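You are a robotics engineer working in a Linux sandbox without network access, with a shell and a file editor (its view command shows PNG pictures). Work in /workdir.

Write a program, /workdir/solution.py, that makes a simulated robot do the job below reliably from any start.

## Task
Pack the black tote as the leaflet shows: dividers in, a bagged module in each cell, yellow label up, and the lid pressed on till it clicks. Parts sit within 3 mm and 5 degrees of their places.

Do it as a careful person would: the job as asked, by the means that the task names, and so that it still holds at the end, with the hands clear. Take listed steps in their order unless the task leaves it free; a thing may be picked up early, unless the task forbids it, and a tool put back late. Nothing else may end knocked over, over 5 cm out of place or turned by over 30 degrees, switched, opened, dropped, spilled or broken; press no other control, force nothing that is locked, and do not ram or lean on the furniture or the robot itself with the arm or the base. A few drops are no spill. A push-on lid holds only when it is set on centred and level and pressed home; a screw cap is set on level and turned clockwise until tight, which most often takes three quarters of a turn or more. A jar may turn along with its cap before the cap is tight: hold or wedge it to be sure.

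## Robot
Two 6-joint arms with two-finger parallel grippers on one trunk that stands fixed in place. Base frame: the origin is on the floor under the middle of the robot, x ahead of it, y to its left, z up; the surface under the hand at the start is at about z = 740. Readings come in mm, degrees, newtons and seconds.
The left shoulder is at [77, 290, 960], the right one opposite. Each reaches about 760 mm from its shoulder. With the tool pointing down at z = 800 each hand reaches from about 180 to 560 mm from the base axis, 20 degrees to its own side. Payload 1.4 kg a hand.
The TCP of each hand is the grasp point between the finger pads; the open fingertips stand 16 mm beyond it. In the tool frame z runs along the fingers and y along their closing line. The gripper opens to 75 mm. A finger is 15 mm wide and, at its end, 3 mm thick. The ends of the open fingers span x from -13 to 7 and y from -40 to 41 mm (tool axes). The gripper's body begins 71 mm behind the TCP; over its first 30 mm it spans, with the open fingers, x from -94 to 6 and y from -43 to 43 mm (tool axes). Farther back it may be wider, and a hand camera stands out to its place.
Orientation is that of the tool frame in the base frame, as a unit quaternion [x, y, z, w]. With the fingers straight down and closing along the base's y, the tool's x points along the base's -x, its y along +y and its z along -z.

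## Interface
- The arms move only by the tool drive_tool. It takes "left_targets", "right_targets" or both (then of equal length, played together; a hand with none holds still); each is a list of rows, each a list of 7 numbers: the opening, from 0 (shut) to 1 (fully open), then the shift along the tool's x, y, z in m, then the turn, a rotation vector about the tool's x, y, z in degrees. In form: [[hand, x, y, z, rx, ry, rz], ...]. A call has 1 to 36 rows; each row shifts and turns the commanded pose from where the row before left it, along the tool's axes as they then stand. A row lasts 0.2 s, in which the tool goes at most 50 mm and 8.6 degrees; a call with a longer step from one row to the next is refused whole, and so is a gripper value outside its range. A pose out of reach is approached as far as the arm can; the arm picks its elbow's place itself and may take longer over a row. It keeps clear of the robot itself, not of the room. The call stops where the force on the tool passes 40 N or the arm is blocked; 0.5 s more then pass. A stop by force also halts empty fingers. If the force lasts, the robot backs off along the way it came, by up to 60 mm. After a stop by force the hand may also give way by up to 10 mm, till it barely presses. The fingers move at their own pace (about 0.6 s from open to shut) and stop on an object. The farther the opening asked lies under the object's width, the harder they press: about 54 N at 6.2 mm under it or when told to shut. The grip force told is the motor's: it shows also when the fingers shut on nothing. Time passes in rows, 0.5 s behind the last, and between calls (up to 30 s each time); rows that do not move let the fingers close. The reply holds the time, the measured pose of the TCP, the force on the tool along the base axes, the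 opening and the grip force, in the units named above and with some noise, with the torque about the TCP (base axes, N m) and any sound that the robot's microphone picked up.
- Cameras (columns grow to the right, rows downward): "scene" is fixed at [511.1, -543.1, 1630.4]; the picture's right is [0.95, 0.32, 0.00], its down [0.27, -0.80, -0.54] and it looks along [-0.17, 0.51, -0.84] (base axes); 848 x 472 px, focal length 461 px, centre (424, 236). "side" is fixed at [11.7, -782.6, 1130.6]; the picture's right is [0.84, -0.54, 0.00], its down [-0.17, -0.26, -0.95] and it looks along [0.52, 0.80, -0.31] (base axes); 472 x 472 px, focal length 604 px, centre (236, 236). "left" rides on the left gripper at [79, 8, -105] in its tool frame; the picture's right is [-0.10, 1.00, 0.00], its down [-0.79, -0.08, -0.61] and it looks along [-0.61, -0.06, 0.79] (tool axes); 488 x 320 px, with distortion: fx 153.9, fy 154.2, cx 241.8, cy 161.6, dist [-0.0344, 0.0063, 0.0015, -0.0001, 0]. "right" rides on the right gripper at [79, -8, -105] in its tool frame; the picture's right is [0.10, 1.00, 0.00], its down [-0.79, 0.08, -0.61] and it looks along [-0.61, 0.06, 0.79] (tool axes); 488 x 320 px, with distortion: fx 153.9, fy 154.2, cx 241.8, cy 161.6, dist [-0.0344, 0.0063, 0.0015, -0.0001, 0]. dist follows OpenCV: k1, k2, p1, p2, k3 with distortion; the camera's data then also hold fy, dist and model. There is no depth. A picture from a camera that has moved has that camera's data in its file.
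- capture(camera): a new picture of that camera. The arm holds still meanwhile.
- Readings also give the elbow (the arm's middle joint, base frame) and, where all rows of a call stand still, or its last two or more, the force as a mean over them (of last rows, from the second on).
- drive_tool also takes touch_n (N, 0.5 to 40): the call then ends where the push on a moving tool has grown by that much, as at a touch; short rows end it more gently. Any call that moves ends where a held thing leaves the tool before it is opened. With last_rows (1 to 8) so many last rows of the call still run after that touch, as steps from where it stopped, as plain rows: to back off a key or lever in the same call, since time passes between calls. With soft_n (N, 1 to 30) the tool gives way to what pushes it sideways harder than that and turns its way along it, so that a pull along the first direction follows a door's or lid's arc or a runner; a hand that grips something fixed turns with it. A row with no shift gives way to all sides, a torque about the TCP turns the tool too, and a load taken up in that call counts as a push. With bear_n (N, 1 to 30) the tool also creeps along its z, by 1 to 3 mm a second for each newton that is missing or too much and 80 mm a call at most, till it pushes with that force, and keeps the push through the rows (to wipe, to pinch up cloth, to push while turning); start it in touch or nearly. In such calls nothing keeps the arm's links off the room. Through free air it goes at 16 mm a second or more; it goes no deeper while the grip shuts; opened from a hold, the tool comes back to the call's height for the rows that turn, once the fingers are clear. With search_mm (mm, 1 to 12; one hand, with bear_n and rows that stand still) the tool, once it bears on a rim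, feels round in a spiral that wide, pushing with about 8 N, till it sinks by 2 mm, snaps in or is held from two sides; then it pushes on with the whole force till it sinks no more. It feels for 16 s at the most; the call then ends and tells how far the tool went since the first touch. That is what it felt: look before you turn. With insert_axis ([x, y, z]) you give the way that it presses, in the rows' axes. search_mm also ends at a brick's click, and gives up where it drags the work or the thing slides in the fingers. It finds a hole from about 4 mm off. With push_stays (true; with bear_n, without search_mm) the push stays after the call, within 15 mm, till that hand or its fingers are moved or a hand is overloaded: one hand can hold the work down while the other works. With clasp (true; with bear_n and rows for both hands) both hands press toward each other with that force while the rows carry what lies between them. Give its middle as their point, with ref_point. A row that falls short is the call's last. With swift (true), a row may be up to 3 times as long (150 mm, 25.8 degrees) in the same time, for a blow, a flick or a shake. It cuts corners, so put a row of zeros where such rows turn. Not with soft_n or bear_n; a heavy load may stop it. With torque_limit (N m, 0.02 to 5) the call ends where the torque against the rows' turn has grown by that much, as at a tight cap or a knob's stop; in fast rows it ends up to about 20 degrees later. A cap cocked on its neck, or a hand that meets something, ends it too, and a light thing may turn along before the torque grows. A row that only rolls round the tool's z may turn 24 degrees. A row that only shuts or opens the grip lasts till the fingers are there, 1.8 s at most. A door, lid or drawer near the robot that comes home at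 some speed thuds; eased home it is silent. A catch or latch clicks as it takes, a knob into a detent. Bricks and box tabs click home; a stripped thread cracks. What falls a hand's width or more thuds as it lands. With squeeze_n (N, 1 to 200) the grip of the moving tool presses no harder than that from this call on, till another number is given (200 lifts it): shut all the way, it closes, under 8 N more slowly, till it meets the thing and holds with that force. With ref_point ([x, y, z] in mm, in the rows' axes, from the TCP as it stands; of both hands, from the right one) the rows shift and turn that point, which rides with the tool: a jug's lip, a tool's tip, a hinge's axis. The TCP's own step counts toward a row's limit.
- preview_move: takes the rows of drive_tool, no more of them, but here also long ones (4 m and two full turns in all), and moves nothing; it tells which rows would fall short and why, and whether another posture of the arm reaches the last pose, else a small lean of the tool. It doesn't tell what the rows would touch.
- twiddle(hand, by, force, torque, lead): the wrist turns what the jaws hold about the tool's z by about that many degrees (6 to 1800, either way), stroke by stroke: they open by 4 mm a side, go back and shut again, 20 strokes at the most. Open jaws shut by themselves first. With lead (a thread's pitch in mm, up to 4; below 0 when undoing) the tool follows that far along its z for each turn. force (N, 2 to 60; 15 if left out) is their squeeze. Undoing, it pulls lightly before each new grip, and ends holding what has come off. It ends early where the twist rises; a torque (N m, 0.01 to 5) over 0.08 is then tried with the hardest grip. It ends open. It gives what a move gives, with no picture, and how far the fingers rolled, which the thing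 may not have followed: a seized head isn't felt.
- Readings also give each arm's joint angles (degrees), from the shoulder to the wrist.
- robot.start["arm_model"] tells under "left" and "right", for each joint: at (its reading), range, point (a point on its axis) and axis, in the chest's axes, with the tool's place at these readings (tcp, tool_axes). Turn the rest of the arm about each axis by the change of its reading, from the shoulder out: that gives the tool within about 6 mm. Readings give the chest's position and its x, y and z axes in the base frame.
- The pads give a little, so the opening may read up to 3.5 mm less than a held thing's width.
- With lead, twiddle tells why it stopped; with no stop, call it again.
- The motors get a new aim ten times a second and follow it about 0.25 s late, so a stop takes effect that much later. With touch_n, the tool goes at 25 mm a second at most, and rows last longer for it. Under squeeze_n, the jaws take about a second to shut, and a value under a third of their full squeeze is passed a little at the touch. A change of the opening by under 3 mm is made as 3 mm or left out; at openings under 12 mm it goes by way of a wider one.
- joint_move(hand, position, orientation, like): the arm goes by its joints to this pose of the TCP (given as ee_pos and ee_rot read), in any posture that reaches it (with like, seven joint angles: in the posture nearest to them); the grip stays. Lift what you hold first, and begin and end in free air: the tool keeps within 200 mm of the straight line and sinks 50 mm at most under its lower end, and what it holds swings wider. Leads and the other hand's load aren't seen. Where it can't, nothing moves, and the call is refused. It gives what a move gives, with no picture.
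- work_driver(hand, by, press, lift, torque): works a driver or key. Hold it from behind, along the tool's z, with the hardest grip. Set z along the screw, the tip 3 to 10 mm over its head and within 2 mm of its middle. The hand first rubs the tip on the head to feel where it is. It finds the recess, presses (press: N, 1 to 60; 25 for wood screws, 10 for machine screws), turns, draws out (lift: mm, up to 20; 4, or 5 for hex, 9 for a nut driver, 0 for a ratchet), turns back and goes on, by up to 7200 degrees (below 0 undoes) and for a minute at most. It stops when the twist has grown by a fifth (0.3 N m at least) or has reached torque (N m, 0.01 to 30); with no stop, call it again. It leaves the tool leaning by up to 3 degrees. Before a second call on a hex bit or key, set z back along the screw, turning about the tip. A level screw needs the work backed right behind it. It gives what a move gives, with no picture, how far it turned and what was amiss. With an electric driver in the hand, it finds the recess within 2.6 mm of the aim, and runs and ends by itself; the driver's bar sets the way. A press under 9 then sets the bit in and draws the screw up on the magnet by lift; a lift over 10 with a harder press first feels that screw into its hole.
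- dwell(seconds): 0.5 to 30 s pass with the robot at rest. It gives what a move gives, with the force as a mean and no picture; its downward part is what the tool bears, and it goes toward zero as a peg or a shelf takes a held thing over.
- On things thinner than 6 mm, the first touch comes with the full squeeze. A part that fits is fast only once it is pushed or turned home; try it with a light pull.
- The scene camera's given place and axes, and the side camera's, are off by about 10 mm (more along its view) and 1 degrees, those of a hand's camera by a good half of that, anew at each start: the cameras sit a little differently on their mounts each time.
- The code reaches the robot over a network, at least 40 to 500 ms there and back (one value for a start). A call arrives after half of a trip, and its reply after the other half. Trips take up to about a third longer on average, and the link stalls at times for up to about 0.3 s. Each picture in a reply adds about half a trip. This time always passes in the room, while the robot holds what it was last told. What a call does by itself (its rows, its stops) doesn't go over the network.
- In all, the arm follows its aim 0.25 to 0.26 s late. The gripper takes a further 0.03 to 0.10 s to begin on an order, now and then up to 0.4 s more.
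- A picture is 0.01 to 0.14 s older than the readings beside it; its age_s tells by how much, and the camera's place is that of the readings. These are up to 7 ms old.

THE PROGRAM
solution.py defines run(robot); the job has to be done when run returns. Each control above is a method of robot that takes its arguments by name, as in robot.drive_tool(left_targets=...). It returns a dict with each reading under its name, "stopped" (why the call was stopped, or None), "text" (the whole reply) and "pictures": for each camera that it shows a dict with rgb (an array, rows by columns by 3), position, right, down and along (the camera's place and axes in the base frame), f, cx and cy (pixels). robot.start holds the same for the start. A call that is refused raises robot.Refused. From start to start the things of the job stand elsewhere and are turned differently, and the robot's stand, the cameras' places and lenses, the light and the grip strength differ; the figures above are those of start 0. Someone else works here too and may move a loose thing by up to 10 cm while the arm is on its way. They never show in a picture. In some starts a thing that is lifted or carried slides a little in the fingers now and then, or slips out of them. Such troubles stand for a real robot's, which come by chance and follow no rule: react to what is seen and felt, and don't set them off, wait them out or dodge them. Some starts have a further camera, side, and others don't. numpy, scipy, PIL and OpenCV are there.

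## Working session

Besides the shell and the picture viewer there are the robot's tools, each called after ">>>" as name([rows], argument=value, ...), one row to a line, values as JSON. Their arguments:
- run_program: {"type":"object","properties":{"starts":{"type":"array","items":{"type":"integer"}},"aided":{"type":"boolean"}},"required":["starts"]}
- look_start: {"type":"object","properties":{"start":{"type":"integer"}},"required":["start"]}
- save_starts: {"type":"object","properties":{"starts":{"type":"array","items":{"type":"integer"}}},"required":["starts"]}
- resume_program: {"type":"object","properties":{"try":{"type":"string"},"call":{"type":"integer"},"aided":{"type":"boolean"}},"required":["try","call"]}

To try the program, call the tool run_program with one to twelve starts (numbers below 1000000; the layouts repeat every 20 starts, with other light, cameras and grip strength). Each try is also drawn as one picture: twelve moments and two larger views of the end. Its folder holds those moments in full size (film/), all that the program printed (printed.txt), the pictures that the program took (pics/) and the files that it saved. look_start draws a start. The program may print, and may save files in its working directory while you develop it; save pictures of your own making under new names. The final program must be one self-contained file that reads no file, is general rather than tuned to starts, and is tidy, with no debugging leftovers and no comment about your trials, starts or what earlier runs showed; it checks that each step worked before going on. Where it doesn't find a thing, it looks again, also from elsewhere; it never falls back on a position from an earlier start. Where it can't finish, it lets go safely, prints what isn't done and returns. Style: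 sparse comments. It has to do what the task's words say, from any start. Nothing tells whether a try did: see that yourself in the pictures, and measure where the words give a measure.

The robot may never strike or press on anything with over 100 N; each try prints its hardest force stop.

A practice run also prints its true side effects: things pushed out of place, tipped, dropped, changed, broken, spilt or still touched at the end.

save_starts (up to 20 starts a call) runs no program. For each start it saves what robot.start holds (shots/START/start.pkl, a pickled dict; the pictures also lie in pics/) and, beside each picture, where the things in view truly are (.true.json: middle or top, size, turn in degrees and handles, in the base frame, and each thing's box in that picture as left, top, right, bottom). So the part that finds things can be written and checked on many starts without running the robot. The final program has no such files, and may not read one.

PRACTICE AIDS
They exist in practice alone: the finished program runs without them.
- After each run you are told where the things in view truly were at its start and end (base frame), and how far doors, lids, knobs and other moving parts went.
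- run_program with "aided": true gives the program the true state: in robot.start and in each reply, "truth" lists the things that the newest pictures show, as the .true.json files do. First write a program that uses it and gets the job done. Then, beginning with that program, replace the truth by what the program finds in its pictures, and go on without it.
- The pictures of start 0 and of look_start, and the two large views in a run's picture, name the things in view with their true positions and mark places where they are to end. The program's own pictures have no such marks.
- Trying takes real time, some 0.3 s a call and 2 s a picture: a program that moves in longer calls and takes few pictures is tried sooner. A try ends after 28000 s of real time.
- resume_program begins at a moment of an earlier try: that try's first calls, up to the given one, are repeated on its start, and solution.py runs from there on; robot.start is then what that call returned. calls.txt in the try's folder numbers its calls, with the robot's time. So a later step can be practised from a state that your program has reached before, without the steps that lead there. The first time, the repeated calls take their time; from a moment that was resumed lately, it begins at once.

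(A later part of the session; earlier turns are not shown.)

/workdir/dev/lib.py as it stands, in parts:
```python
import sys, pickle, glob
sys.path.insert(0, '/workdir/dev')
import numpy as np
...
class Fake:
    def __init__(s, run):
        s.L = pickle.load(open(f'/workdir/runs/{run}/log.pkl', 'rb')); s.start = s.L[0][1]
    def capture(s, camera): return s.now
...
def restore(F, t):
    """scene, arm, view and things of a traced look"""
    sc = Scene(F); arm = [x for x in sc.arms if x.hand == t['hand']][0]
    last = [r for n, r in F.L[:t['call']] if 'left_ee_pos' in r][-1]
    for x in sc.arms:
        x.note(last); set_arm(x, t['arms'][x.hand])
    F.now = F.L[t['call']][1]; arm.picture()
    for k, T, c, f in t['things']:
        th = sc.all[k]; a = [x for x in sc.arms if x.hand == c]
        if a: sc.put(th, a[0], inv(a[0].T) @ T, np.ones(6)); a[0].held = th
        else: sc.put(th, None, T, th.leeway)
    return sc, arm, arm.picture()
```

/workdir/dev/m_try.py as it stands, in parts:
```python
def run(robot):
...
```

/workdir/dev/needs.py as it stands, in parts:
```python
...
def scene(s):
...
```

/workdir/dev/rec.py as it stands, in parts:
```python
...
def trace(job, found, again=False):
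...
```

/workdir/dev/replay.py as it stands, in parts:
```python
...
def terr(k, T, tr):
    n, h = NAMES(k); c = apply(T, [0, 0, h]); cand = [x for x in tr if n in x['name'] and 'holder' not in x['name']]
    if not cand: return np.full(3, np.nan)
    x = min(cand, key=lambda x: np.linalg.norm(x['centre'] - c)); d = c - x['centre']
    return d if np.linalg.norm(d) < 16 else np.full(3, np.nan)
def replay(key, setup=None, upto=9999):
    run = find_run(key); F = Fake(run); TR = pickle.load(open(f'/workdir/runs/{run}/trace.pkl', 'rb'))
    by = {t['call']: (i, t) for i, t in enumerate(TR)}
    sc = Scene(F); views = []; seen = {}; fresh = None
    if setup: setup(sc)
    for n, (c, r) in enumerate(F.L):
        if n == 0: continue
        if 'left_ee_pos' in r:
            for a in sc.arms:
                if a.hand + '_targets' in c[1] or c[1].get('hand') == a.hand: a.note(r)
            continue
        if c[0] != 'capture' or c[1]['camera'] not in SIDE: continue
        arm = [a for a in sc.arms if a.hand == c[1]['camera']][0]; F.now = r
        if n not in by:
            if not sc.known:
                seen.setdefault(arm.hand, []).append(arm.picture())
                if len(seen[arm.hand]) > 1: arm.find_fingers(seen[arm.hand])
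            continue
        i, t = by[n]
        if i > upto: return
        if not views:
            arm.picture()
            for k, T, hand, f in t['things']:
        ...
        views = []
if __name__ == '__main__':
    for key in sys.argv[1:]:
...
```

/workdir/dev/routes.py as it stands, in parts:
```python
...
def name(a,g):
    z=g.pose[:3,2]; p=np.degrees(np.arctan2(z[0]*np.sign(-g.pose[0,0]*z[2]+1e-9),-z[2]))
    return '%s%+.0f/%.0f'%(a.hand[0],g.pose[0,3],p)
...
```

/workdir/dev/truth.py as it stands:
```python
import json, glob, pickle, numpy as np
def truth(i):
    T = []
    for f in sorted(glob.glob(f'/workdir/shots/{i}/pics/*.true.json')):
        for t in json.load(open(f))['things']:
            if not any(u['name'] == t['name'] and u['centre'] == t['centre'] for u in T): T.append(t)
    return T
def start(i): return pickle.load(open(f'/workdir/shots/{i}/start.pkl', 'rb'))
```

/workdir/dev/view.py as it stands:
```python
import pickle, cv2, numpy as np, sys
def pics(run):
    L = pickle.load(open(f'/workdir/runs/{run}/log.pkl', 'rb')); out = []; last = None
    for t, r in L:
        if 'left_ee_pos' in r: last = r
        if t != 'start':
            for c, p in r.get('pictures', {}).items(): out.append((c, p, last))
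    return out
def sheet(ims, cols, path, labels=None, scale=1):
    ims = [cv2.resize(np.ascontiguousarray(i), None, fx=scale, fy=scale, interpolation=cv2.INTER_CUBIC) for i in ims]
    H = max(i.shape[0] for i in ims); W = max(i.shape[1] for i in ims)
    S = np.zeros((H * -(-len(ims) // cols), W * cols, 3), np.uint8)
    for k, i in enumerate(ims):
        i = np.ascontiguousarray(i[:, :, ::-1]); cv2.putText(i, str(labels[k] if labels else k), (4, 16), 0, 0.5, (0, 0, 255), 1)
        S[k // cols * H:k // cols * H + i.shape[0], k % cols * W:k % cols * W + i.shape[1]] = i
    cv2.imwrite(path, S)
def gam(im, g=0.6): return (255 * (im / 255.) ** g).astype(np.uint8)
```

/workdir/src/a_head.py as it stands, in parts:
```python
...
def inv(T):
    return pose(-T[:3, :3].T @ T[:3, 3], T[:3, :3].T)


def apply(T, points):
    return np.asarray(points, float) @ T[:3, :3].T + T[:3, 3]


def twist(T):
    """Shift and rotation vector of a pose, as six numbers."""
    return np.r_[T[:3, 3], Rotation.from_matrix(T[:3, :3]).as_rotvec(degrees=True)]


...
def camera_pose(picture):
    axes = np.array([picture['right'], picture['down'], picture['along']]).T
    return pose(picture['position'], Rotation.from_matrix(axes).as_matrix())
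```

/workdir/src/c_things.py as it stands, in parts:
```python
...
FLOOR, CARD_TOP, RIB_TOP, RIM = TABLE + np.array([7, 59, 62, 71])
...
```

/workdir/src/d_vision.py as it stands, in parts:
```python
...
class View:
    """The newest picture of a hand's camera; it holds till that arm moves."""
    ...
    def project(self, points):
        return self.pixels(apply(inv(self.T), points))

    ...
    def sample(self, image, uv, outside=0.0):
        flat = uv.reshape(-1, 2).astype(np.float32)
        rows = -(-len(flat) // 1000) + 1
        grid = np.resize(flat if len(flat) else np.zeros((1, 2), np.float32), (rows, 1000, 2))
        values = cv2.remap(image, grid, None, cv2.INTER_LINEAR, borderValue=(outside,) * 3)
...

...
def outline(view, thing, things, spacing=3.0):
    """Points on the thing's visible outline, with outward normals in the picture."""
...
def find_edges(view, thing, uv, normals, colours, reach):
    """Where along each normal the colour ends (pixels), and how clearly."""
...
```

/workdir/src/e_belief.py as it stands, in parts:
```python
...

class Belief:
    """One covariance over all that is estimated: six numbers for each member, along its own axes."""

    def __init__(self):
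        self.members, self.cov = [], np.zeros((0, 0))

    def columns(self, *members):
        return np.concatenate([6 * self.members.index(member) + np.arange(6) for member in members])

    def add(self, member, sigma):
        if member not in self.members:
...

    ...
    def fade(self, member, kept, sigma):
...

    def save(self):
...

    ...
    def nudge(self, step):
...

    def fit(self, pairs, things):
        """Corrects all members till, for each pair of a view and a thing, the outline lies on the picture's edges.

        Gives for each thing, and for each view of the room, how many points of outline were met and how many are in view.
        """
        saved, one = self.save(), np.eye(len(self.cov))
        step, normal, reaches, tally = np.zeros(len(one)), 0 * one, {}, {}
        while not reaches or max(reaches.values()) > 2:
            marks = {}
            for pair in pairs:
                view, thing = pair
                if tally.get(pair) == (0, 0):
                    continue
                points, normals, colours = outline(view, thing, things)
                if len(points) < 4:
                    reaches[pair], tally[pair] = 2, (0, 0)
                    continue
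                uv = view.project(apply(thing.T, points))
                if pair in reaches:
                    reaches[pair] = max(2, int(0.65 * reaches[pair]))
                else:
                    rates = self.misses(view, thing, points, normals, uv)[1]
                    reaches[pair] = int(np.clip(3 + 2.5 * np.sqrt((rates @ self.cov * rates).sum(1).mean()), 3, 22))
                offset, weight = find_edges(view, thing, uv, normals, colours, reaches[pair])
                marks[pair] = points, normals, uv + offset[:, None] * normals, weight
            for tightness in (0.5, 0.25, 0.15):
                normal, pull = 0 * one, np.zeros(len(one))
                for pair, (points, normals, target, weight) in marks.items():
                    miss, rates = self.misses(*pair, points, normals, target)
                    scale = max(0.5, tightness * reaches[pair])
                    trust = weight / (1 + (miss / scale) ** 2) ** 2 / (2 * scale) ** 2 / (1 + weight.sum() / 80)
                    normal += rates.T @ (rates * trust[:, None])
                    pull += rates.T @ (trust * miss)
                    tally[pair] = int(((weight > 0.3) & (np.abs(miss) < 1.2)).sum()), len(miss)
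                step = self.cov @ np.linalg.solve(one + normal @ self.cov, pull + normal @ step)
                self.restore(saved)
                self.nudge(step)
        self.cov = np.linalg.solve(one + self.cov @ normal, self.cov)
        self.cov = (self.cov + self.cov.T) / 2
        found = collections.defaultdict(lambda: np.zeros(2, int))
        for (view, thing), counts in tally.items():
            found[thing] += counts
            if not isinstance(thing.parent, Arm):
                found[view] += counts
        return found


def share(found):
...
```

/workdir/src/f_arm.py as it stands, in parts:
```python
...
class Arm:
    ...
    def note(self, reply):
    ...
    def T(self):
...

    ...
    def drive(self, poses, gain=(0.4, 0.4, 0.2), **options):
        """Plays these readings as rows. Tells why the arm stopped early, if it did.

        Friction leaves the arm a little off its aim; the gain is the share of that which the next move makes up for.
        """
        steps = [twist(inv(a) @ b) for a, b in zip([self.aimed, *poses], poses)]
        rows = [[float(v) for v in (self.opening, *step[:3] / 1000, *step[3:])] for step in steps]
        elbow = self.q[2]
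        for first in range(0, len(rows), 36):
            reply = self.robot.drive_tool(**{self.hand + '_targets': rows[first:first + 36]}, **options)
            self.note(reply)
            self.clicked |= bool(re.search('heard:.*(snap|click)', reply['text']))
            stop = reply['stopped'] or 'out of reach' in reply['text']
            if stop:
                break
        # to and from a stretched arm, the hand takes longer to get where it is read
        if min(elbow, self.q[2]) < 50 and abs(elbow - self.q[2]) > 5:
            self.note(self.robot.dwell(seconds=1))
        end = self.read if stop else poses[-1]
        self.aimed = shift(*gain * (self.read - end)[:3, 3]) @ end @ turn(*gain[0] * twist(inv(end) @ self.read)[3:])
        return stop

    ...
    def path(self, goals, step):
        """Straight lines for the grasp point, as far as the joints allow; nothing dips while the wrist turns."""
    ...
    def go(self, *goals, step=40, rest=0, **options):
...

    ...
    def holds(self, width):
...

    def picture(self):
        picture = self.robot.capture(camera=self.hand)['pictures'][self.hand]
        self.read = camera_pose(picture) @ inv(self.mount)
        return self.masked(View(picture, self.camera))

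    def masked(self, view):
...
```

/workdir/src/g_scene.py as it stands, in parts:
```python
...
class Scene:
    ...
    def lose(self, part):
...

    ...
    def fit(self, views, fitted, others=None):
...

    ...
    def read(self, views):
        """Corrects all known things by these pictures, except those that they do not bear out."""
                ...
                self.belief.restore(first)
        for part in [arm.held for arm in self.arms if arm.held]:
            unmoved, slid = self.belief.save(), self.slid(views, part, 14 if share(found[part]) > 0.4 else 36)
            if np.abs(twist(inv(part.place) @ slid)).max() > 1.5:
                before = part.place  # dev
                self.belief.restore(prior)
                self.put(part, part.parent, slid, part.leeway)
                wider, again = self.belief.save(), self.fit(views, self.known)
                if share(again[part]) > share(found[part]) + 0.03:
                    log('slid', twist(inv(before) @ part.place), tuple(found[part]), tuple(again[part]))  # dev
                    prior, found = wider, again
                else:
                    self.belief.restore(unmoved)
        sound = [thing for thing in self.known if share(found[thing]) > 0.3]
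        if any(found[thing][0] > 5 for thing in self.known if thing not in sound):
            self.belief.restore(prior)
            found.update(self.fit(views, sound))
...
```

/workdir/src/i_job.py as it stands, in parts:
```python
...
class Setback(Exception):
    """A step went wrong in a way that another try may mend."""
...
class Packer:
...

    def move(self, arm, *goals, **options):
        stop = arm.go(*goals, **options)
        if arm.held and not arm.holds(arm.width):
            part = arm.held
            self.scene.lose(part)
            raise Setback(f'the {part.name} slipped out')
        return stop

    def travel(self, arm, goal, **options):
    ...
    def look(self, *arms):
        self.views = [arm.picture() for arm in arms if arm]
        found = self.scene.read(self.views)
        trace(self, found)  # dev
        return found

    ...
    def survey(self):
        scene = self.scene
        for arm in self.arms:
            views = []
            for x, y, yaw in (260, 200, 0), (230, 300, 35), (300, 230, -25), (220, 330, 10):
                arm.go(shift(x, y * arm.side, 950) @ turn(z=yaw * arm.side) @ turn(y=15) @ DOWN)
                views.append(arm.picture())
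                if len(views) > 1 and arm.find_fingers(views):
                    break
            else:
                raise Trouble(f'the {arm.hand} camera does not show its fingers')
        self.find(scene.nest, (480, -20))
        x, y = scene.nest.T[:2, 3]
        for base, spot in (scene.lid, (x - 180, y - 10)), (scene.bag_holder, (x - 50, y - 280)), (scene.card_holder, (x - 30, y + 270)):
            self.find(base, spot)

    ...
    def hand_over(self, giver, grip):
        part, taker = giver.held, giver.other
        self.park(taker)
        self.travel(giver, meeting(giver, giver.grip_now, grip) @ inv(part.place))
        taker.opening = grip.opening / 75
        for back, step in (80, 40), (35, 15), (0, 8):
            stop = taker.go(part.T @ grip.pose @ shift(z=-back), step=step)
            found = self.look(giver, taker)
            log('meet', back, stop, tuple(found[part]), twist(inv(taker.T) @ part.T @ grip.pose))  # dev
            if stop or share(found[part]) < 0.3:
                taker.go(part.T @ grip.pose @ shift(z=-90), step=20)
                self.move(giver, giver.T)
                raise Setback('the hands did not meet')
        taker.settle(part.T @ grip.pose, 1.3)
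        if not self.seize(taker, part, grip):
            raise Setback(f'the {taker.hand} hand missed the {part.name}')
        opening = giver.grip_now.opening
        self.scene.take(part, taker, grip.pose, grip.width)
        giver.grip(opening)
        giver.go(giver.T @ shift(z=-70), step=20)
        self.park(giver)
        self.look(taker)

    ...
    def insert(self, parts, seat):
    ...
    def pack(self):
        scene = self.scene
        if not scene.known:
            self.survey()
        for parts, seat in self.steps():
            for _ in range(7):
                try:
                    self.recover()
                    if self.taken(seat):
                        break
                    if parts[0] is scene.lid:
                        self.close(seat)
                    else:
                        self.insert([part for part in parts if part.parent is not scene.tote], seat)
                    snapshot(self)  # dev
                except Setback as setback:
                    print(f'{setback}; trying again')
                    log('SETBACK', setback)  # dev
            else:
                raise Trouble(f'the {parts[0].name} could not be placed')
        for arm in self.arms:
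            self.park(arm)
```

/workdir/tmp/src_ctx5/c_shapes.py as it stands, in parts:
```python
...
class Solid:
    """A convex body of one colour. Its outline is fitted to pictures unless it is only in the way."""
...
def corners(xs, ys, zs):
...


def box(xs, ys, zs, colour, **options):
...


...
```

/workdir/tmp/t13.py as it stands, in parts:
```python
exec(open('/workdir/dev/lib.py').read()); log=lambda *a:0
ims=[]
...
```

```bash
cd /workdir && python3 - <<'E'
def sub(p,a,b,n=1):
    s=open(p).read(); assert s.count(a)>=1,(p,a); open(p,'w').write(s.replace(a,b))
sub('src/f_arm.py','''        picture = self.robot.capture(camera=self.hand)['pictures'][self.hand]
        self.read = camera_pose(picture) @ inv(self.mount)
        return self.masked(View(picture, self.camera))
''','''        return self.masked(View(self.robot.capture(camera=self.hand)['pictures'][self.hand], self.camera))

    def rest(self, seconds=0.5):
        """Lets both arms come to rest, and takes their readings."""
        reply = self.robot.dwell(seconds=seconds)
        self.note(reply)
        self.other.note(reply)
''')
sub('src/f_arm.py','self.note(self.robot.dwell(seconds=1))','self.rest(1)')
sub('src/i_job.py','''        self.views = [arm.picture() for arm in arms if arm]
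''','''        arms[0].rest()
        self.mind_grips()
        self.views = [arm.picture() for arm in arms if arm]
''')
sub('src/i_job.py','''    def move(self, arm, *goals, **options):
        stop = arm.go(*goals, **options)
        if arm.held and not arm.holds(arm.width):
            part = arm.held
            self.scene.lose(part)
            raise Setback(f'the {part.name} slipped out')
        return stop
''','''    def mind_grips(self):
        for part in [arm.held for arm in self.arms if arm.held and not arm.holds(arm.width)]:
            self.scene.lose(part)
            raise Setback(f'the {part.name} slipped out')

    def move(self, arm, *goals, **options):
        stop = arm.go(*goals, **options)
        self.mind_grips()
        return stop
''')
sub('src/i_job.py','''                views.append(arm.picture())
''','''                arm.rest()
                views.append(arm.picture())
''')
sub('src/i_job.py','''                self.move(giver, giver.T)
''','')
sub('src/g_scene.py','if share(again[part]) > share(found[part]) + 0.03:','if 2 * (again[part] - found[part])[0] - (again[part] - found[part])[1] > 8 + 0.1 * found[part][1]:')
sub('dev/replay.py','''                if a.hand + '_targets' in c[1] or c[1].get('hand') == a.hand: a.note(r)''','''                if a.hand + '_targets' in c[1] or c[0] == 'dwell': a.note(r)''')
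sub('dev/replay.py','''F.now = r
        if n not in by:''','''F.now = r
        if int(run[:3]) < 18: arm.read = camera_pose(r['pictures'][arm.hand]) @ inv(arm.mount)
        if n not in by:''')
sub('dev/lib.py',"""F.now = F.L[t['call']][1]; arm.picture()""","""F.now = F.L[t['call']][1]
    if F.old: arm.read = camera_pose(F.now['pictures'][arm.hand]) @ inv(arm.mount)""")
sub('dev/lib.py',"s.start = s.L[0][1]","s.start = s.L[0][1]; s.old = int(run[:3]) < 18")
E
cat > dev/bench.py <<'E'
"""bench.py runs: replays; shares and errors of the held part against the tote"""
import sys; sys.path.insert(0,'/workdir/dev')
from replay import *
from multiprocessing import Pool
def one(key):
    R=[]; S=[]
    for i,sc,views,found,tr in replay(key):
        S+=[share(found[v]) for v in views if found[v][1]>30]
        for a in sc.arms:
            if a.held and found[sc.tote][1]>50 and a.held.T[2,3]<RIM+10:
                k=sc.all.index(a.held); R.append([k,*(terr(k,a.held.T,tr)-terr(1,sc.tote.T,tr)),share(found[a.held]),share(found[sc.tote])])
    R=np.array(R); S=np.array(S); o='%s view share mean %.2f p5 %.2f min %.2f | held min %.2f tote min %.2f'%(key,S.mean(),np.percentile(S,5),S.min(),R[:,4].min(),R[:,5].min())
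    for nm,m in (('cards',(R[:,0]>3)&(R[:,0]<8)),('mod',R[:,0]>8),('lid',R[:,0]==2)):
        if m.any(): o+=' | %s rms %s max %.1f'%(nm,np.sqrt(np.nanmean(R[m,1:4]**2,0)),np.nanmax(np.hypot(R[m,1],R[m,2])))
    return o
if __name__=='__main__':
    with Pool(2) as p: print('\n'.join(p.map(one,sys.argv[1:],1)))
E
time python3 dev/bench.py 017_start26 017_start17 016_start254 016_start62 2>&1 | grep -v Warn
```

```text
017_start26 view share mean 0.79 p5 0.64 min 0.29 | held min 0.53 tote min 0.58 | cards rms [0.74 0.45 0.52] max 1.4 | mod rms [0.61 0.81 0.41] max 2.2 | lid rms [0.73 0.49 0.36] max 1.0
017_start17 view share mean 0.78 p5 0.50 min 0.47 | held min 0.46 tote min 0.47 | cards rms [0.57 0.52 0.44] max 1.6
016_start254 view share mean 0.82 p5 0.65 min 0.49 | held min 0.64 tote min 0.83 | cards rms [0.68 0.31 0.55] max 1.1
016_start62 view share mean 0.84 p5 0.71 min 0.58 | held min 0.68 tote min 0.69 | cards rms [0.57 0.39 0.44] max 1.2 | mod rms [0.37 1.   0.4 ] max 1.8 | lid rms [1.19 0.48 0.18] max 1.8
real	6m22.455s
user	12m24.854s
sys	0m2.875s
```

```bash
cd /workdir && python3 - <<'E'
def sub(p,a,b,n=1):
    s=open(p).read(); assert s.count(a)>=1,(p,a); open(p,'w').write(s.replace(a,b))
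sub('src/e_belief.py','''                offset, weight = find_edges(view, thing, uv, normals, colours, reaches[pair])
                marks[pair] = points, normals, uv + offset[:, None] * normals, weight
''','''                # the models are true to some tenths of a millimetre, which shows close to the camera
                blur = np.hypot(0.45, TOL * view.focal[0] / np.linalg.norm(apply(thing.T, points) - view.T[:3, 3], axis=1))
                offset, weight = find_edges(view, thing, uv, normals, colours, max(reaches[pair], int(3 * blur.mean())))
                marks[pair] = points, normals, uv + offset[:, None] * normals, weight, blur, (colours != 'card top') | (weight > 0.3)
''')
sub('src/e_belief.py','''                for pair, (points, normals, target, weight) in marks.items():''','''                for pair, (points, normals, target, weight, blur, counted) in marks.items():''')
sub('src/e_belief.py','''                    scale = max(0.5, tightness * reaches[pair])
                    trust = weight / (1 + (miss / scale) ** 2) ** 2 / (2 * scale) ** 2 / (1 + weight.sum() / 80)
''','''                    scale = np.maximum(blur, tightness * reaches[pair])
                    trust = weight / (1 + (miss / scale) ** 2) ** 2 / (4 * scale ** MIX * blur ** (2 - MIX)) / (1 + weight.sum() / 80)
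''')
sub('src/e_belief.py','''int(((weight > 0.3) & (np.abs(miss) < 1.2)).sum()), len(miss)''','''int(((weight > 0.3) & (np.abs(miss) < 2.4 * blur)).sum()), int(counted.sum())''')
sub('src/e_belief.py','''class Belief:''','''TOL, MIX = 0.25, 2


class Belief:''')
E
cat > tmp/t4.py <<'E'
import sys; sys.path.insert(0,'/workdir/dev')
from replay import *
import lib
key,upto=sys.argv[1],int(sys.argv[2]); want=list(map(int,sys.argv[3:]))
orig=Scene.read
def read(sc,views):
    read.n+=len(views)
    if read.n-1 in want:
        start=sc.belief.save()
        for tol,mix,drift in ((0.01,2,0),(0.25,2,0),(0.25,1,0),(0.25,0,0),(0.25,2,1.5),(0.25,1,1.5),(0.4,1,1.5)):
            lib.TOL,lib.MIX=tol,mix
            for b in (sc.lid,sc.card_holder,sc.bag_holder):
                if b.parent is None: sc.belief.fade(b,1.0,drift*b.leeway)
            f=orig(sc,views); held=[a.held for a in sc.arms if a.held]
            print(read.n-1,tol,mix,drift,[tuple(map(int,f[v])) for v in views],'cam',(inv(sc.tote.T)@views[0].T)[:3,3],[(tuple(map(int,f[h])),twist(inv(sc.tote.T)@h.T)[:3]) for h in held])
            sc.belief.restore(start)
        lib.TOL,lib.MIX=0.25,2
    return orig(sc,views)
read.n=0; Scene.read=read
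for x in replay(key,upto=upto): pass
E
(python3 tmp/t4.py 017_start17 23 4 5 14 21 23 > tmp/r1.txt 2>&1 & python3 tmp/t4.py 017_start26 63 53 55 57 63 > tmp/r2.txt 2>&1; wait; cat tmp/r1.txt tmp/r2.txt)
```

```text
Still running in the background as job /tmp/bash_jobs.1000/c8280fc9fe1a (pid 6464).
```

```bash
cd /workdir && cat tmp/r1.txt tmp/r2.txt; top -bn1 | head -12
```

```text
4 0.01 2 0 [(287, 401)] cam [424.86 114.94 118.67] []
4 0.25 2 0 [(290, 402)] cam [424.87 114.93 118.66] []
4 0.25 1 0 [(290, 399)] cam [424.82 114.97 118.64] []
4 0.25 0 0 [(291, 398)] cam [424.79 114.97 118.66] []
4 0.25 2 1.5 [(292, 395)] cam [424.66 114.31 118.67] []
4 0.25 1 1.5 [(292, 399)] cam [424.63 114.32 118.67] []
4 0.4 1 1.5 [(309, 399)] cam [424.66 114.33 118.64] []
5 0.01 2 0 [(147, 296)] cam [424.33 113.29  90.58] []
5 0.25 2 0 [(148, 296)] cam [424.35 113.29  90.56] []
5 0.25 1 0 [(146, 297)] cam [424.41 113.3   90.55] []
5 0.25 0 0 [(149, 221)] cam [425.78 114.46  90.49] []
5 0.25 2 1.5 [(141, 216)] cam [424.63 113.46  90.4 ] []
5 0.25 1 1.5 [(154, 223)] cam [425.07 114.04  90.48] []
5 0.4 1 1.5 [(153, 222)] cam [425.06 113.99  90.45] []
14 0.01 2 0 [(261, 482), (433, 509)] cam [  5.34 141.91 102.97] [((31, 47), array([-0.  , -0.9 , 46.48]))]
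14 0.25 2 0 [(269, 481), (433, 510)] cam [  5.35 141.94 102.94] [((31, 47), array([ 0.01, -0.88, 46.46]))]
14 0.25 1 0 [(266, 478), (434, 510)] cam [  5.25 142.03 102.91] [((31, 47), array([-0.04, -0.82, 46.46]))]
14 0.25 0 0 [(274, 480), (434, 510)] cam [  5.12 142.08 102.98] [((30, 47), array([-0.12, -0.73, 46.51]))]
14 0.25 2 1.5 [(270, 480), (434, 510)] cam [  5.38 142.2  103.02] [((30, 46), array([ 0.14, -0.51, 46.44]))]
14 0.25 1 1.5 [(279, 483), (434, 510)] cam [  5.23 142.23 103.07] [((31, 47), array([ 0.04, -0.52, 46.47]))]
14 0.4 1 1.5 [(281, 484), (434, 510)] cam [  5.24 142.18 103.1 ] [((33, 47), array([ 0.05, -0.55, 46.45]))]
21 0.01 2 0 [(313, 406), (454, 509)] cam [  5.55 142.88 130.21] [((52, 70), array([ 0.01,  0.1 , 73.35]))]
21 0.25 2 0 [(313, 406), (454, 509)] cam [  5.54 142.88 130.22] [((53, 70), array([ 0.02,  0.09, 73.35]))]
21 0.25 1 0 [(315, 408), (454, 509)] cam [  5.5  142.89 130.24] [((54, 70), array([-0.01,  0.11, 73.36]))]
21 0.25 0 0 [(316, 407), (454, 509)] cam [  5.5  142.89 130.24] [((54, 70), array([-0.01,  0.11, 73.36]))]
21 0.25 2 1.5 [(313, 406), (454, 510)] cam [  5.56 142.86 130.26] [((54, 70), array([ 0.04,  0.1 , 73.32]))]
21 0.25 1 1.5 [(316, 408), (454, 510)] cam [  5.53 142.86 130.28] [((54, 70), array([ 0.02,  0.12, 73.33]))]
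21 0.4 1 1.5 [(318, 408), (454, 510)] cam [  5.52 142.86 130.28] [((54, 70), array([ 0.03,  0.12, 73.33]))]
23 0.01 2 0 [(281, 480), (425, 503)] cam [  5.39 143.6  100.96] [((27, 50), array([ 0.2 ,  0.91, 44.08]))]
23 0.25 2 0 [(294, 480), (425, 503)] cam [  5.37 143.6  100.99] [((27, 50), array([ 0.2 ,  0.92, 44.09]))]
23 0.25 1 0 [(297, 480), (425, 503)] cam [  5.27 143.63 101.05] [((27, 50), array([ 0.13,  1.  , 44.14]))]
23 0.25 0 0 [(298, 481), (425, 503)] cam [  5.24 143.63 101.07] [((28, 50), array([ 0.11,  1.02, 44.16]))]
23 0.25 2 1.5 [(298, 480), (428, 506)] cam [  5.31 143.66 101.1 ] [((27, 50), array([ 0.15,  1.04, 44.11]))]
23 0.25 1 1.5 [(301, 481), (428, 506)] cam [  5.26 143.68 101.13] [((27, 50), array([ 0.12,  1.08, 44.14]))]
23 0.4 1 1.5 [(304, 481), (429, 506)] cam [  5.28 143.67 101.13] [((28, 50), array([ 0.15,  1.06, 44.12]))]
top - 19:00:04 up  5:55,  0 users,  load average: 1.02, 1.07, 1.02
Tasks: 84 total, 2 running, 82 sleep, 0 d-sleep, 0 stopped, 0 zombie
%Cpu(s): 51.2 us,  0.0 sy,  0.0 ni, 48.8 id,  0.0 wa,  0.0 hi,  0.0 si,  0.0 st 
MiB Mem :   3984.7 total,   3439.3 free,    593.9 used,    151.0 buff/cache     
MiB Swap:      0.0 total,      0.0 free,      0.0 used.   3390.9 avail Mem 

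  PID USER      PR  NI    VIRT    RES    SHR S  %CPU  %MEM     TIME+ COMMAND
 6470 agent     20   0  687464 312924  49400 R  99.3   7.7  18:36.20 python3.13
    1 root      10 -10   66048  13840  10076 S   0.0   0.3   1:22.77 process_a+
    2 root      20   0       0      0      0 S   0.0   0.0   0:00.00 kthreadd
    3 root      20   0       0      0      0 S   0.0   0.0   0:00.00 pool_work+
    4 root       0 -20       0      0      0 I   0.0   0.0   0:00.00 kworker/R+
```

```bash
cd /workdir && pkill -f t4.py; python3 - <<'E'
def sub(p,a,b,n=1):
    s=open(p).read(); assert s.count(a)>=1,(p,a); open(p,'w').write(s.replace(a,b))
sub('src/e_belief.py','''        while not reaches or max(reaches.values()) > 2:
            marks = {}
            for pair in pairs:
                view, thing = pair
                if tally.get(pair) == (0, 0):
                    continue
                points, normals, colours = outline(view, thing, things)
                if len(points) < 4:
                    reaches[pair], tally[pair] = 2, (0, 0)
                    continue
''','''        for _ in range(7):
            marks = {}
            for pair in pairs:
                view, thing = pair
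                points, normals, colours = outline(view, thing, things)
                if len(points) < 4:
                    tally.pop(pair, None)
                    continue
''')
sub('src/e_belief.py','''                self.restore(saved)
                self.nudge(step)
''','''                self.restore(saved)
                self.nudge(step)
            pairs = list(marks)
            if all(reaches[pair] == 2 for pair in pairs):
                break
''')
sub('src/e_belief.py','''TOL, MIX = 0.25, 2


''','')
sub('src/e_belief.py','TOL * view','0.25 * view')
sub('src/e_belief.py','(4 * scale ** MIX * blur ** (2 - MIX))','(4 * scale * blur)')
E
cat > tmp/t5.py <<'E'
import sys; sys.path.insert(0,'/workdir/dev')
from lib import *
F=Fake('017_start17'); TR=pickle.load(open('/workdir/runs/017_start17/trace.pkl','rb')); ims=[]
for i in (11,13,20,22,26):
    sc,arm,v=restore(F,TR[i]); S=5
    xs,zs=np.meshgrid(np.arange(110,-110,-1/S),np.arange(80,-5,-1/S))
    P=np.stack([xs,0*xs+63.5,zs],-1)
    im=gam(v.sample(v.rgb,v.project(apply(sc.tote.T,P))).clip(0,255),0.5).copy()
    px=lambda x,z:(int((110-x)*S),int((80-z)*S))
    cv2.rectangle(im,px(92.5,71),px(-92.5,3),(255,0,0),1); cv2.rectangle(im,px(42.8,48.7),px(-42.8,31.6),(255,0,0),1)
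    ims.append(im); print(i,(inv(sc.tote.T)@v.T)[:3,3])
sheet(ims,2,'tmp/a.png',[11,13,20,22,26])
E
python3 tmp/t5.py
```

```text
11 [  4.73 141.98 129.53]
13 [  5.31 141.95 103.02]
20 [  5.52 142.91 130.3 ]
22 [  5.24 143.66 101.08]
26 [  5.81 143.22 111.36]
```

View /workdir/tmp/a.png

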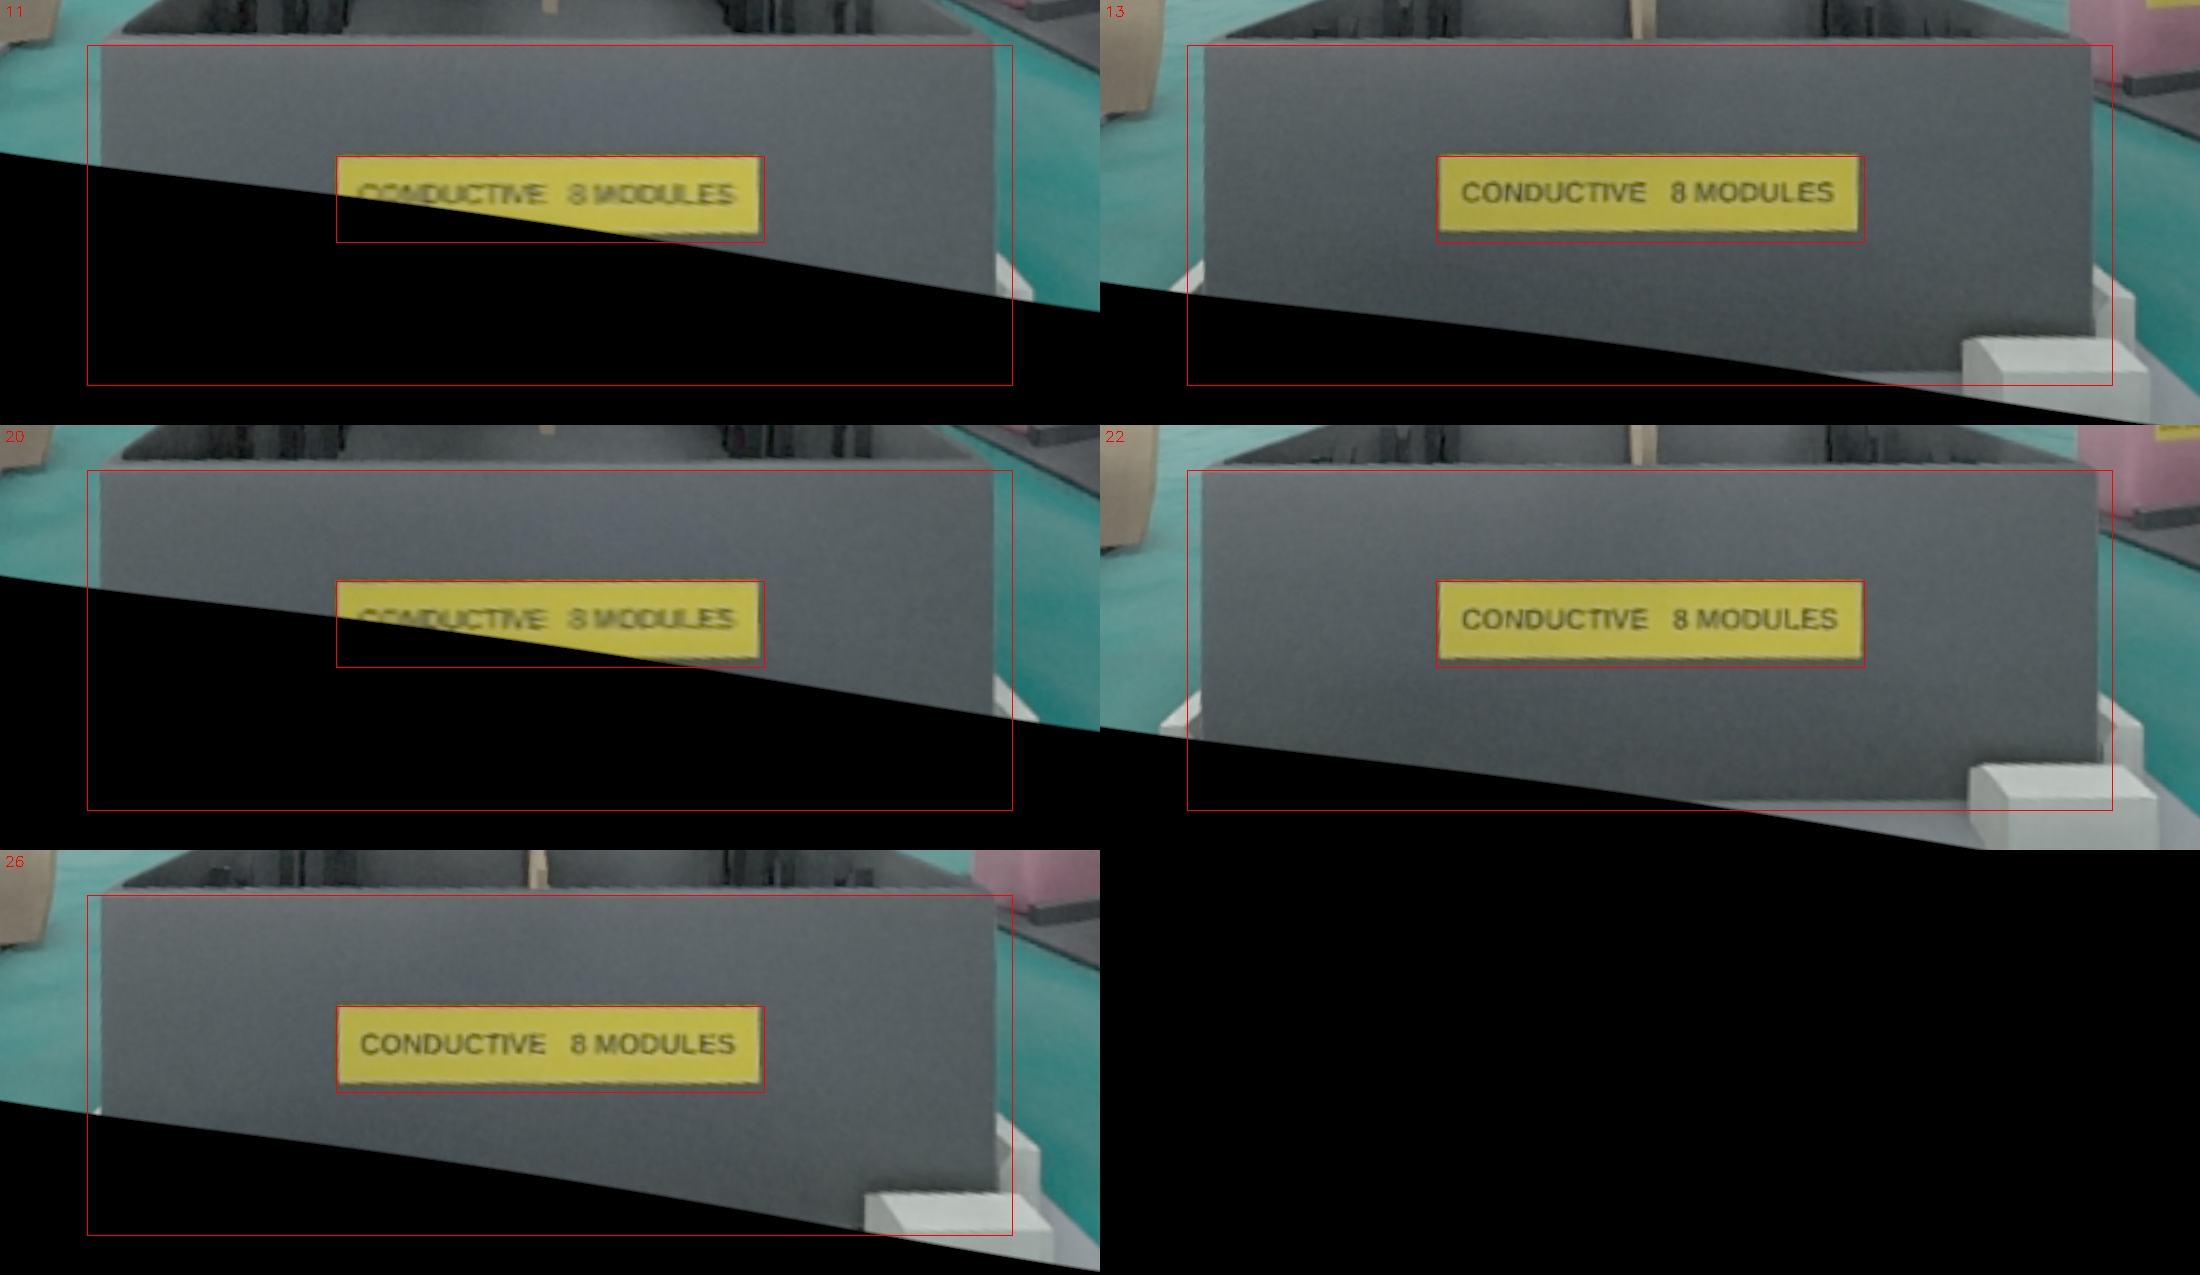

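```bash
cd /workdir && cat > tmp/t6.py <<'E'
import sys; sys.path.insert(0,'/workdir/dev')
from lib import *
ims=[]
for run,idx in (('017_start104',(7,9,11,13,25)),('017_start34',(8,10,12))):
  F=Fake(run); TR=pickle.load(open(f'/workdir/runs/{run}/trace.pkl','rb'))
  for i in idx:
    sc,arm,v=restore(F,TR[i]); S=5
    xs,ys=np.meshgrid(np.arange(105,-105,-1/S),np.arange(-75,75,1/S))
    P=np.stack([xs,ys,0*xs+71],-1)
    im=gam(v.sample(v.rgb,v.project(apply(sc.tote.T,P))).clip(0,255),0.5).copy()
    px=lambda x,y:(int((105-x)*S),int((y+75)*S))
    cv2.rectangle(im,px(92.5,63.5),px(-92.5,-63.5),(255,0,0),1)
    c=(inv(sc.tote.T)@v.T)[:3,3]; print(run,i,c)
    if np.linalg.norm(c-[0,0,71])<175: ims.append(im)
sheet(ims[:4],2,'tmp/a.png',range(4))
E
python3 tmp/t6.py
```

```text
017_start104 7 [  7.34 113.34 203.64]
017_start104 9 [  6.14 111.39 185.21]
017_start104 11 [  5.72 111.91 160.89]
017_start104 13 [  5.98 112.93 162.71]
017_start104 25 [358.   170.43 171.1 ]
017_start34 8 [ -4.57 113.62 194.49]
017_start34 10 [ -6.4  113.38 201.16]
017_start34 12 [ -4.41 112.64 188.1 ]
```

View /workdir/tmp/a.png

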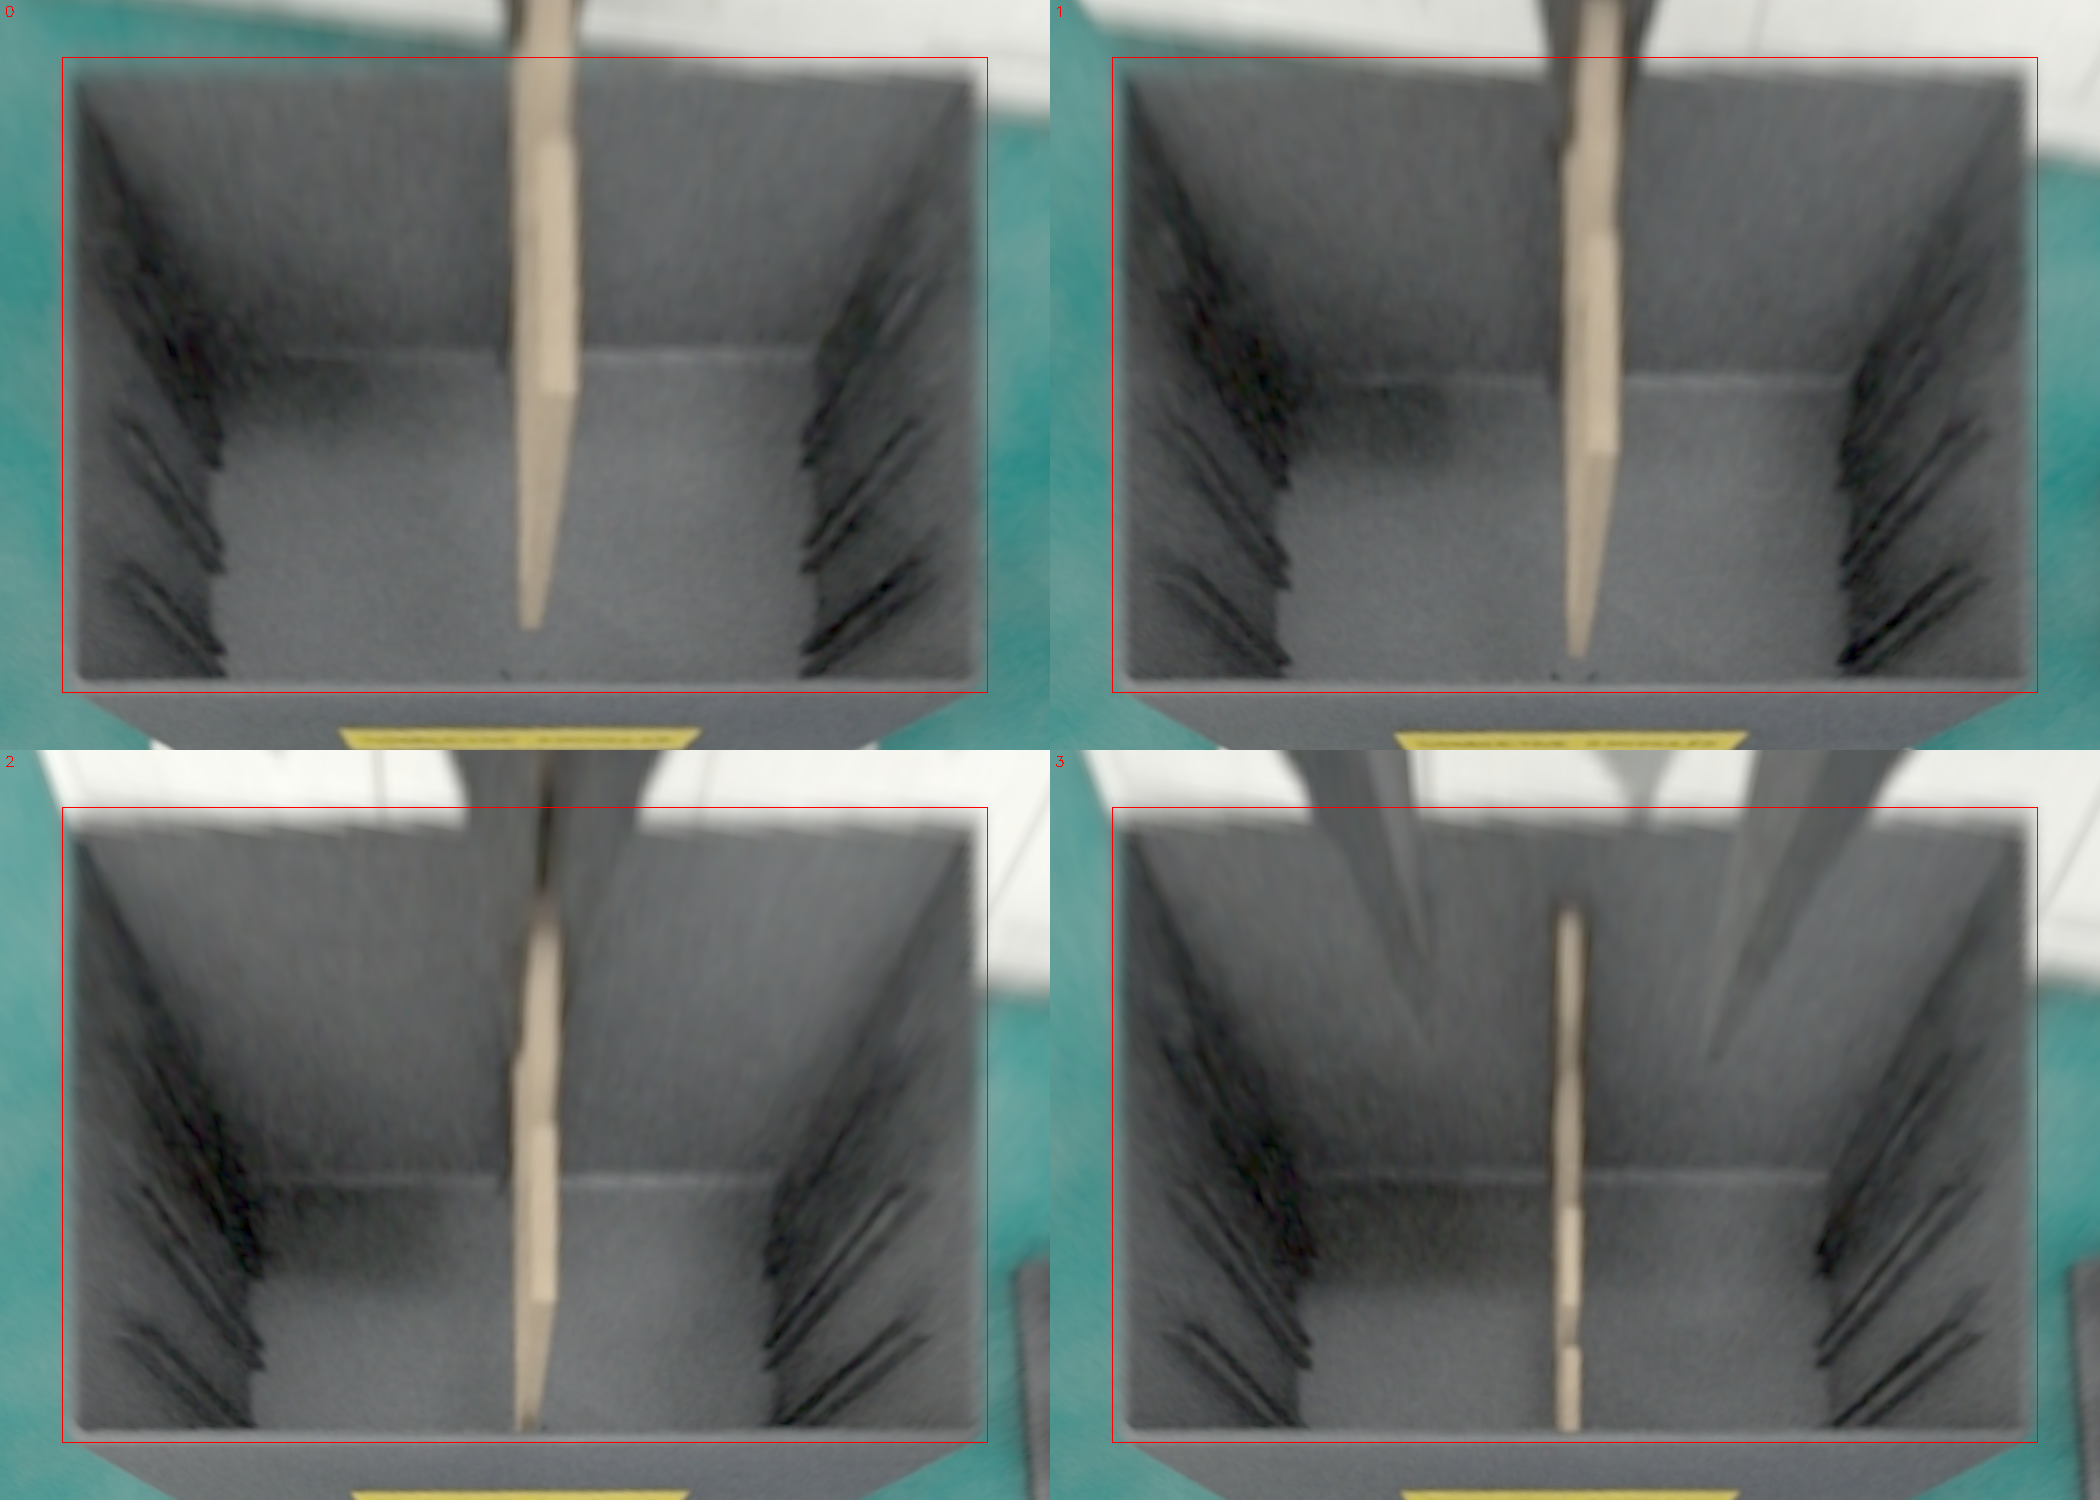

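```bash
cd /workdir && cat > tmp/t7.py <<'E'
import os; os.environ['OMP_NUM_THREADS'] = os.environ['OPENBLAS_NUM_THREADS'] = '1'
import sys; sys.path.insert(0,'/workdir/dev')
from lib import *
import lib; lib.log=lambda *a:None
def tote(r,L=92.3,W=63.3,top=70.6,lab=(42.5,33.3,49.0)):
    pts=np.vstack([corners(L-r+r*np.cos(a),W-r+r*np.sin(a),(18,top)) for a in np.radians([0,30,60,90])])
    return [Solid(pts,'black',opaque=False),box(lab[0],(63.49,63.55),lab[1:],'label'),box(85,56,(3,6.5),'black',outline=False)]+[box((89.5*s,92.2*s),57,(3,70.5),'black',outline=False) for s in (1,-1)]+[box(86,(60.5*s,63.2*s),(3,70.5),'black',outline=False) for s in (1,-1)]
cases=[]
for run,idx in (('017_start17',(11,12,13,14,22,26,51,52)),('017_start104',(5,6,7,9,11,13,12,17,19,21)),('017_start34',(8,9,10,12,13)),('017_start26',(7,8,9,11,52,53,64,71,72))):
    F=Fake(run); TR=pickle.load(open(f'/workdir/runs/{run}/trace.pkl','rb'))
    for i in idx:
        sc,arm,v=restore(F,TR[i])
        if np.linalg.norm(v.T[:3,3]-sc.tote.T[:3,3])<360: cases.append((run,i,sc,arm,v))
print(len(cases))
def test(solids):
    R={}; tot=np.zeros(2)
    for run,i,sc,arm,v in cases:
        sc.tote.solids=solids; saved=sc.belief.save()
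        things=sc.known; fitted=[t for t in things if t is sc.tote or t is sc.nest or t.name.endswith('divider') and t.T[2,3]<750 and np.linalg.norm((t.T-sc.tote.T)[:2,3])<50]
        b=Belief(); b.add(arm.shoulder,np.zeros(6)); b.add(arm.offsets,np.zeros(6)); b.add(arm.sag,[2,2,2,.4,.4,.4]); b.add(sc.nest,[.5,.5,0,0,0,.3])
        f=b.fit([(v,t) for t in things if not isinstance(t.parent,Arm)],things); tot+=f[sc.tote]
        P,N,C=outline(v,sc.tote,things)
        if len(P)>4:
            U=v.project(apply(sc.tote.T,P)); o,w=find_edges(v,sc.tote,U,N,C,4); eye=apply(inv(sc.tote.T),v.T[:3,3])
            for p,oo,ww,c in zip(P,o,w,C):
                if ww<0.5: continue
                d=np.linalg.norm(p-eye)
                k=('label top' if p[2]>48.5 else 'label bot' if p[2]<33.5 else 'label end') if c=='label' else 'vertical' if 19<p[2]<70 else 'low' if p[2]<19 else 'rim far' if p[1]<-62 else 'rim near' if p[1]>62 else 'rim end' if abs(p[0])>92 else 'rim corner'
                R.setdefault((k,d<130),[]).append(oo)
        sc.belief.restore(saved)
    print(tot,' | '.join('%s%s %.2f'%(k[0],'*'*int(k[1]),np.median(x)) for k,x in sorted(R.items()) if len(x)>25))
for r in (0.1,4,5,6): print(r,end=' '); test(tote(r))
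E
time python3 tmp/t7.py
```

```text
30
0.1 [3786. 4741.] label bot 0.58 | label bot* -0.83 | label end -0.01 | label end* -0.93 | label top -0.02 | label top* -0.06 | low 2.46 | rim end -0.04 | rim far -0.03 | rim far* 0.08 | rim near -0.11 | rim near* 0.12 | vertical -2.13 | vertical* -0.18
4 [4173. 4573.] label bot 0.55 | label bot* -0.96 | label end -0.01 | label end* -1.02 | label top 0.01 | label top* -0.07 | low 2.72 | rim end -0.06 | rim far -0.03 | rim far* -0.01 | rim near -0.11 | rim near* 0.18 | vertical 0.22 | vertical* 0.12
5 [3972. 4549.] label bot 0.54 | label bot* -0.97 | label end -0.03 | label end* -0.96 | label top 0.01 | label top* -0.01 | rim end -0.07 | rim far -0.04 | rim far* 0.00 | rim near -0.13 | rim near* 0.15 | vertical 0.81 | vertical* 0.29
6 [3738. 4529.] label bot 0.56 | label bot* -0.91 | label end -0.01 | label end* -0.75 | label top -0.01 | label top* -0.05 | low 2.63 | rim corner 0.87 | rim end -0.05 | rim far -0.04 | rim far* 0.02 | rim near -0.17 | rim near* 0.16 | vertical 1.53 | vertical* 0.54
real	0m54.762s
user	0m54.161s
sys	0m0.464s
```

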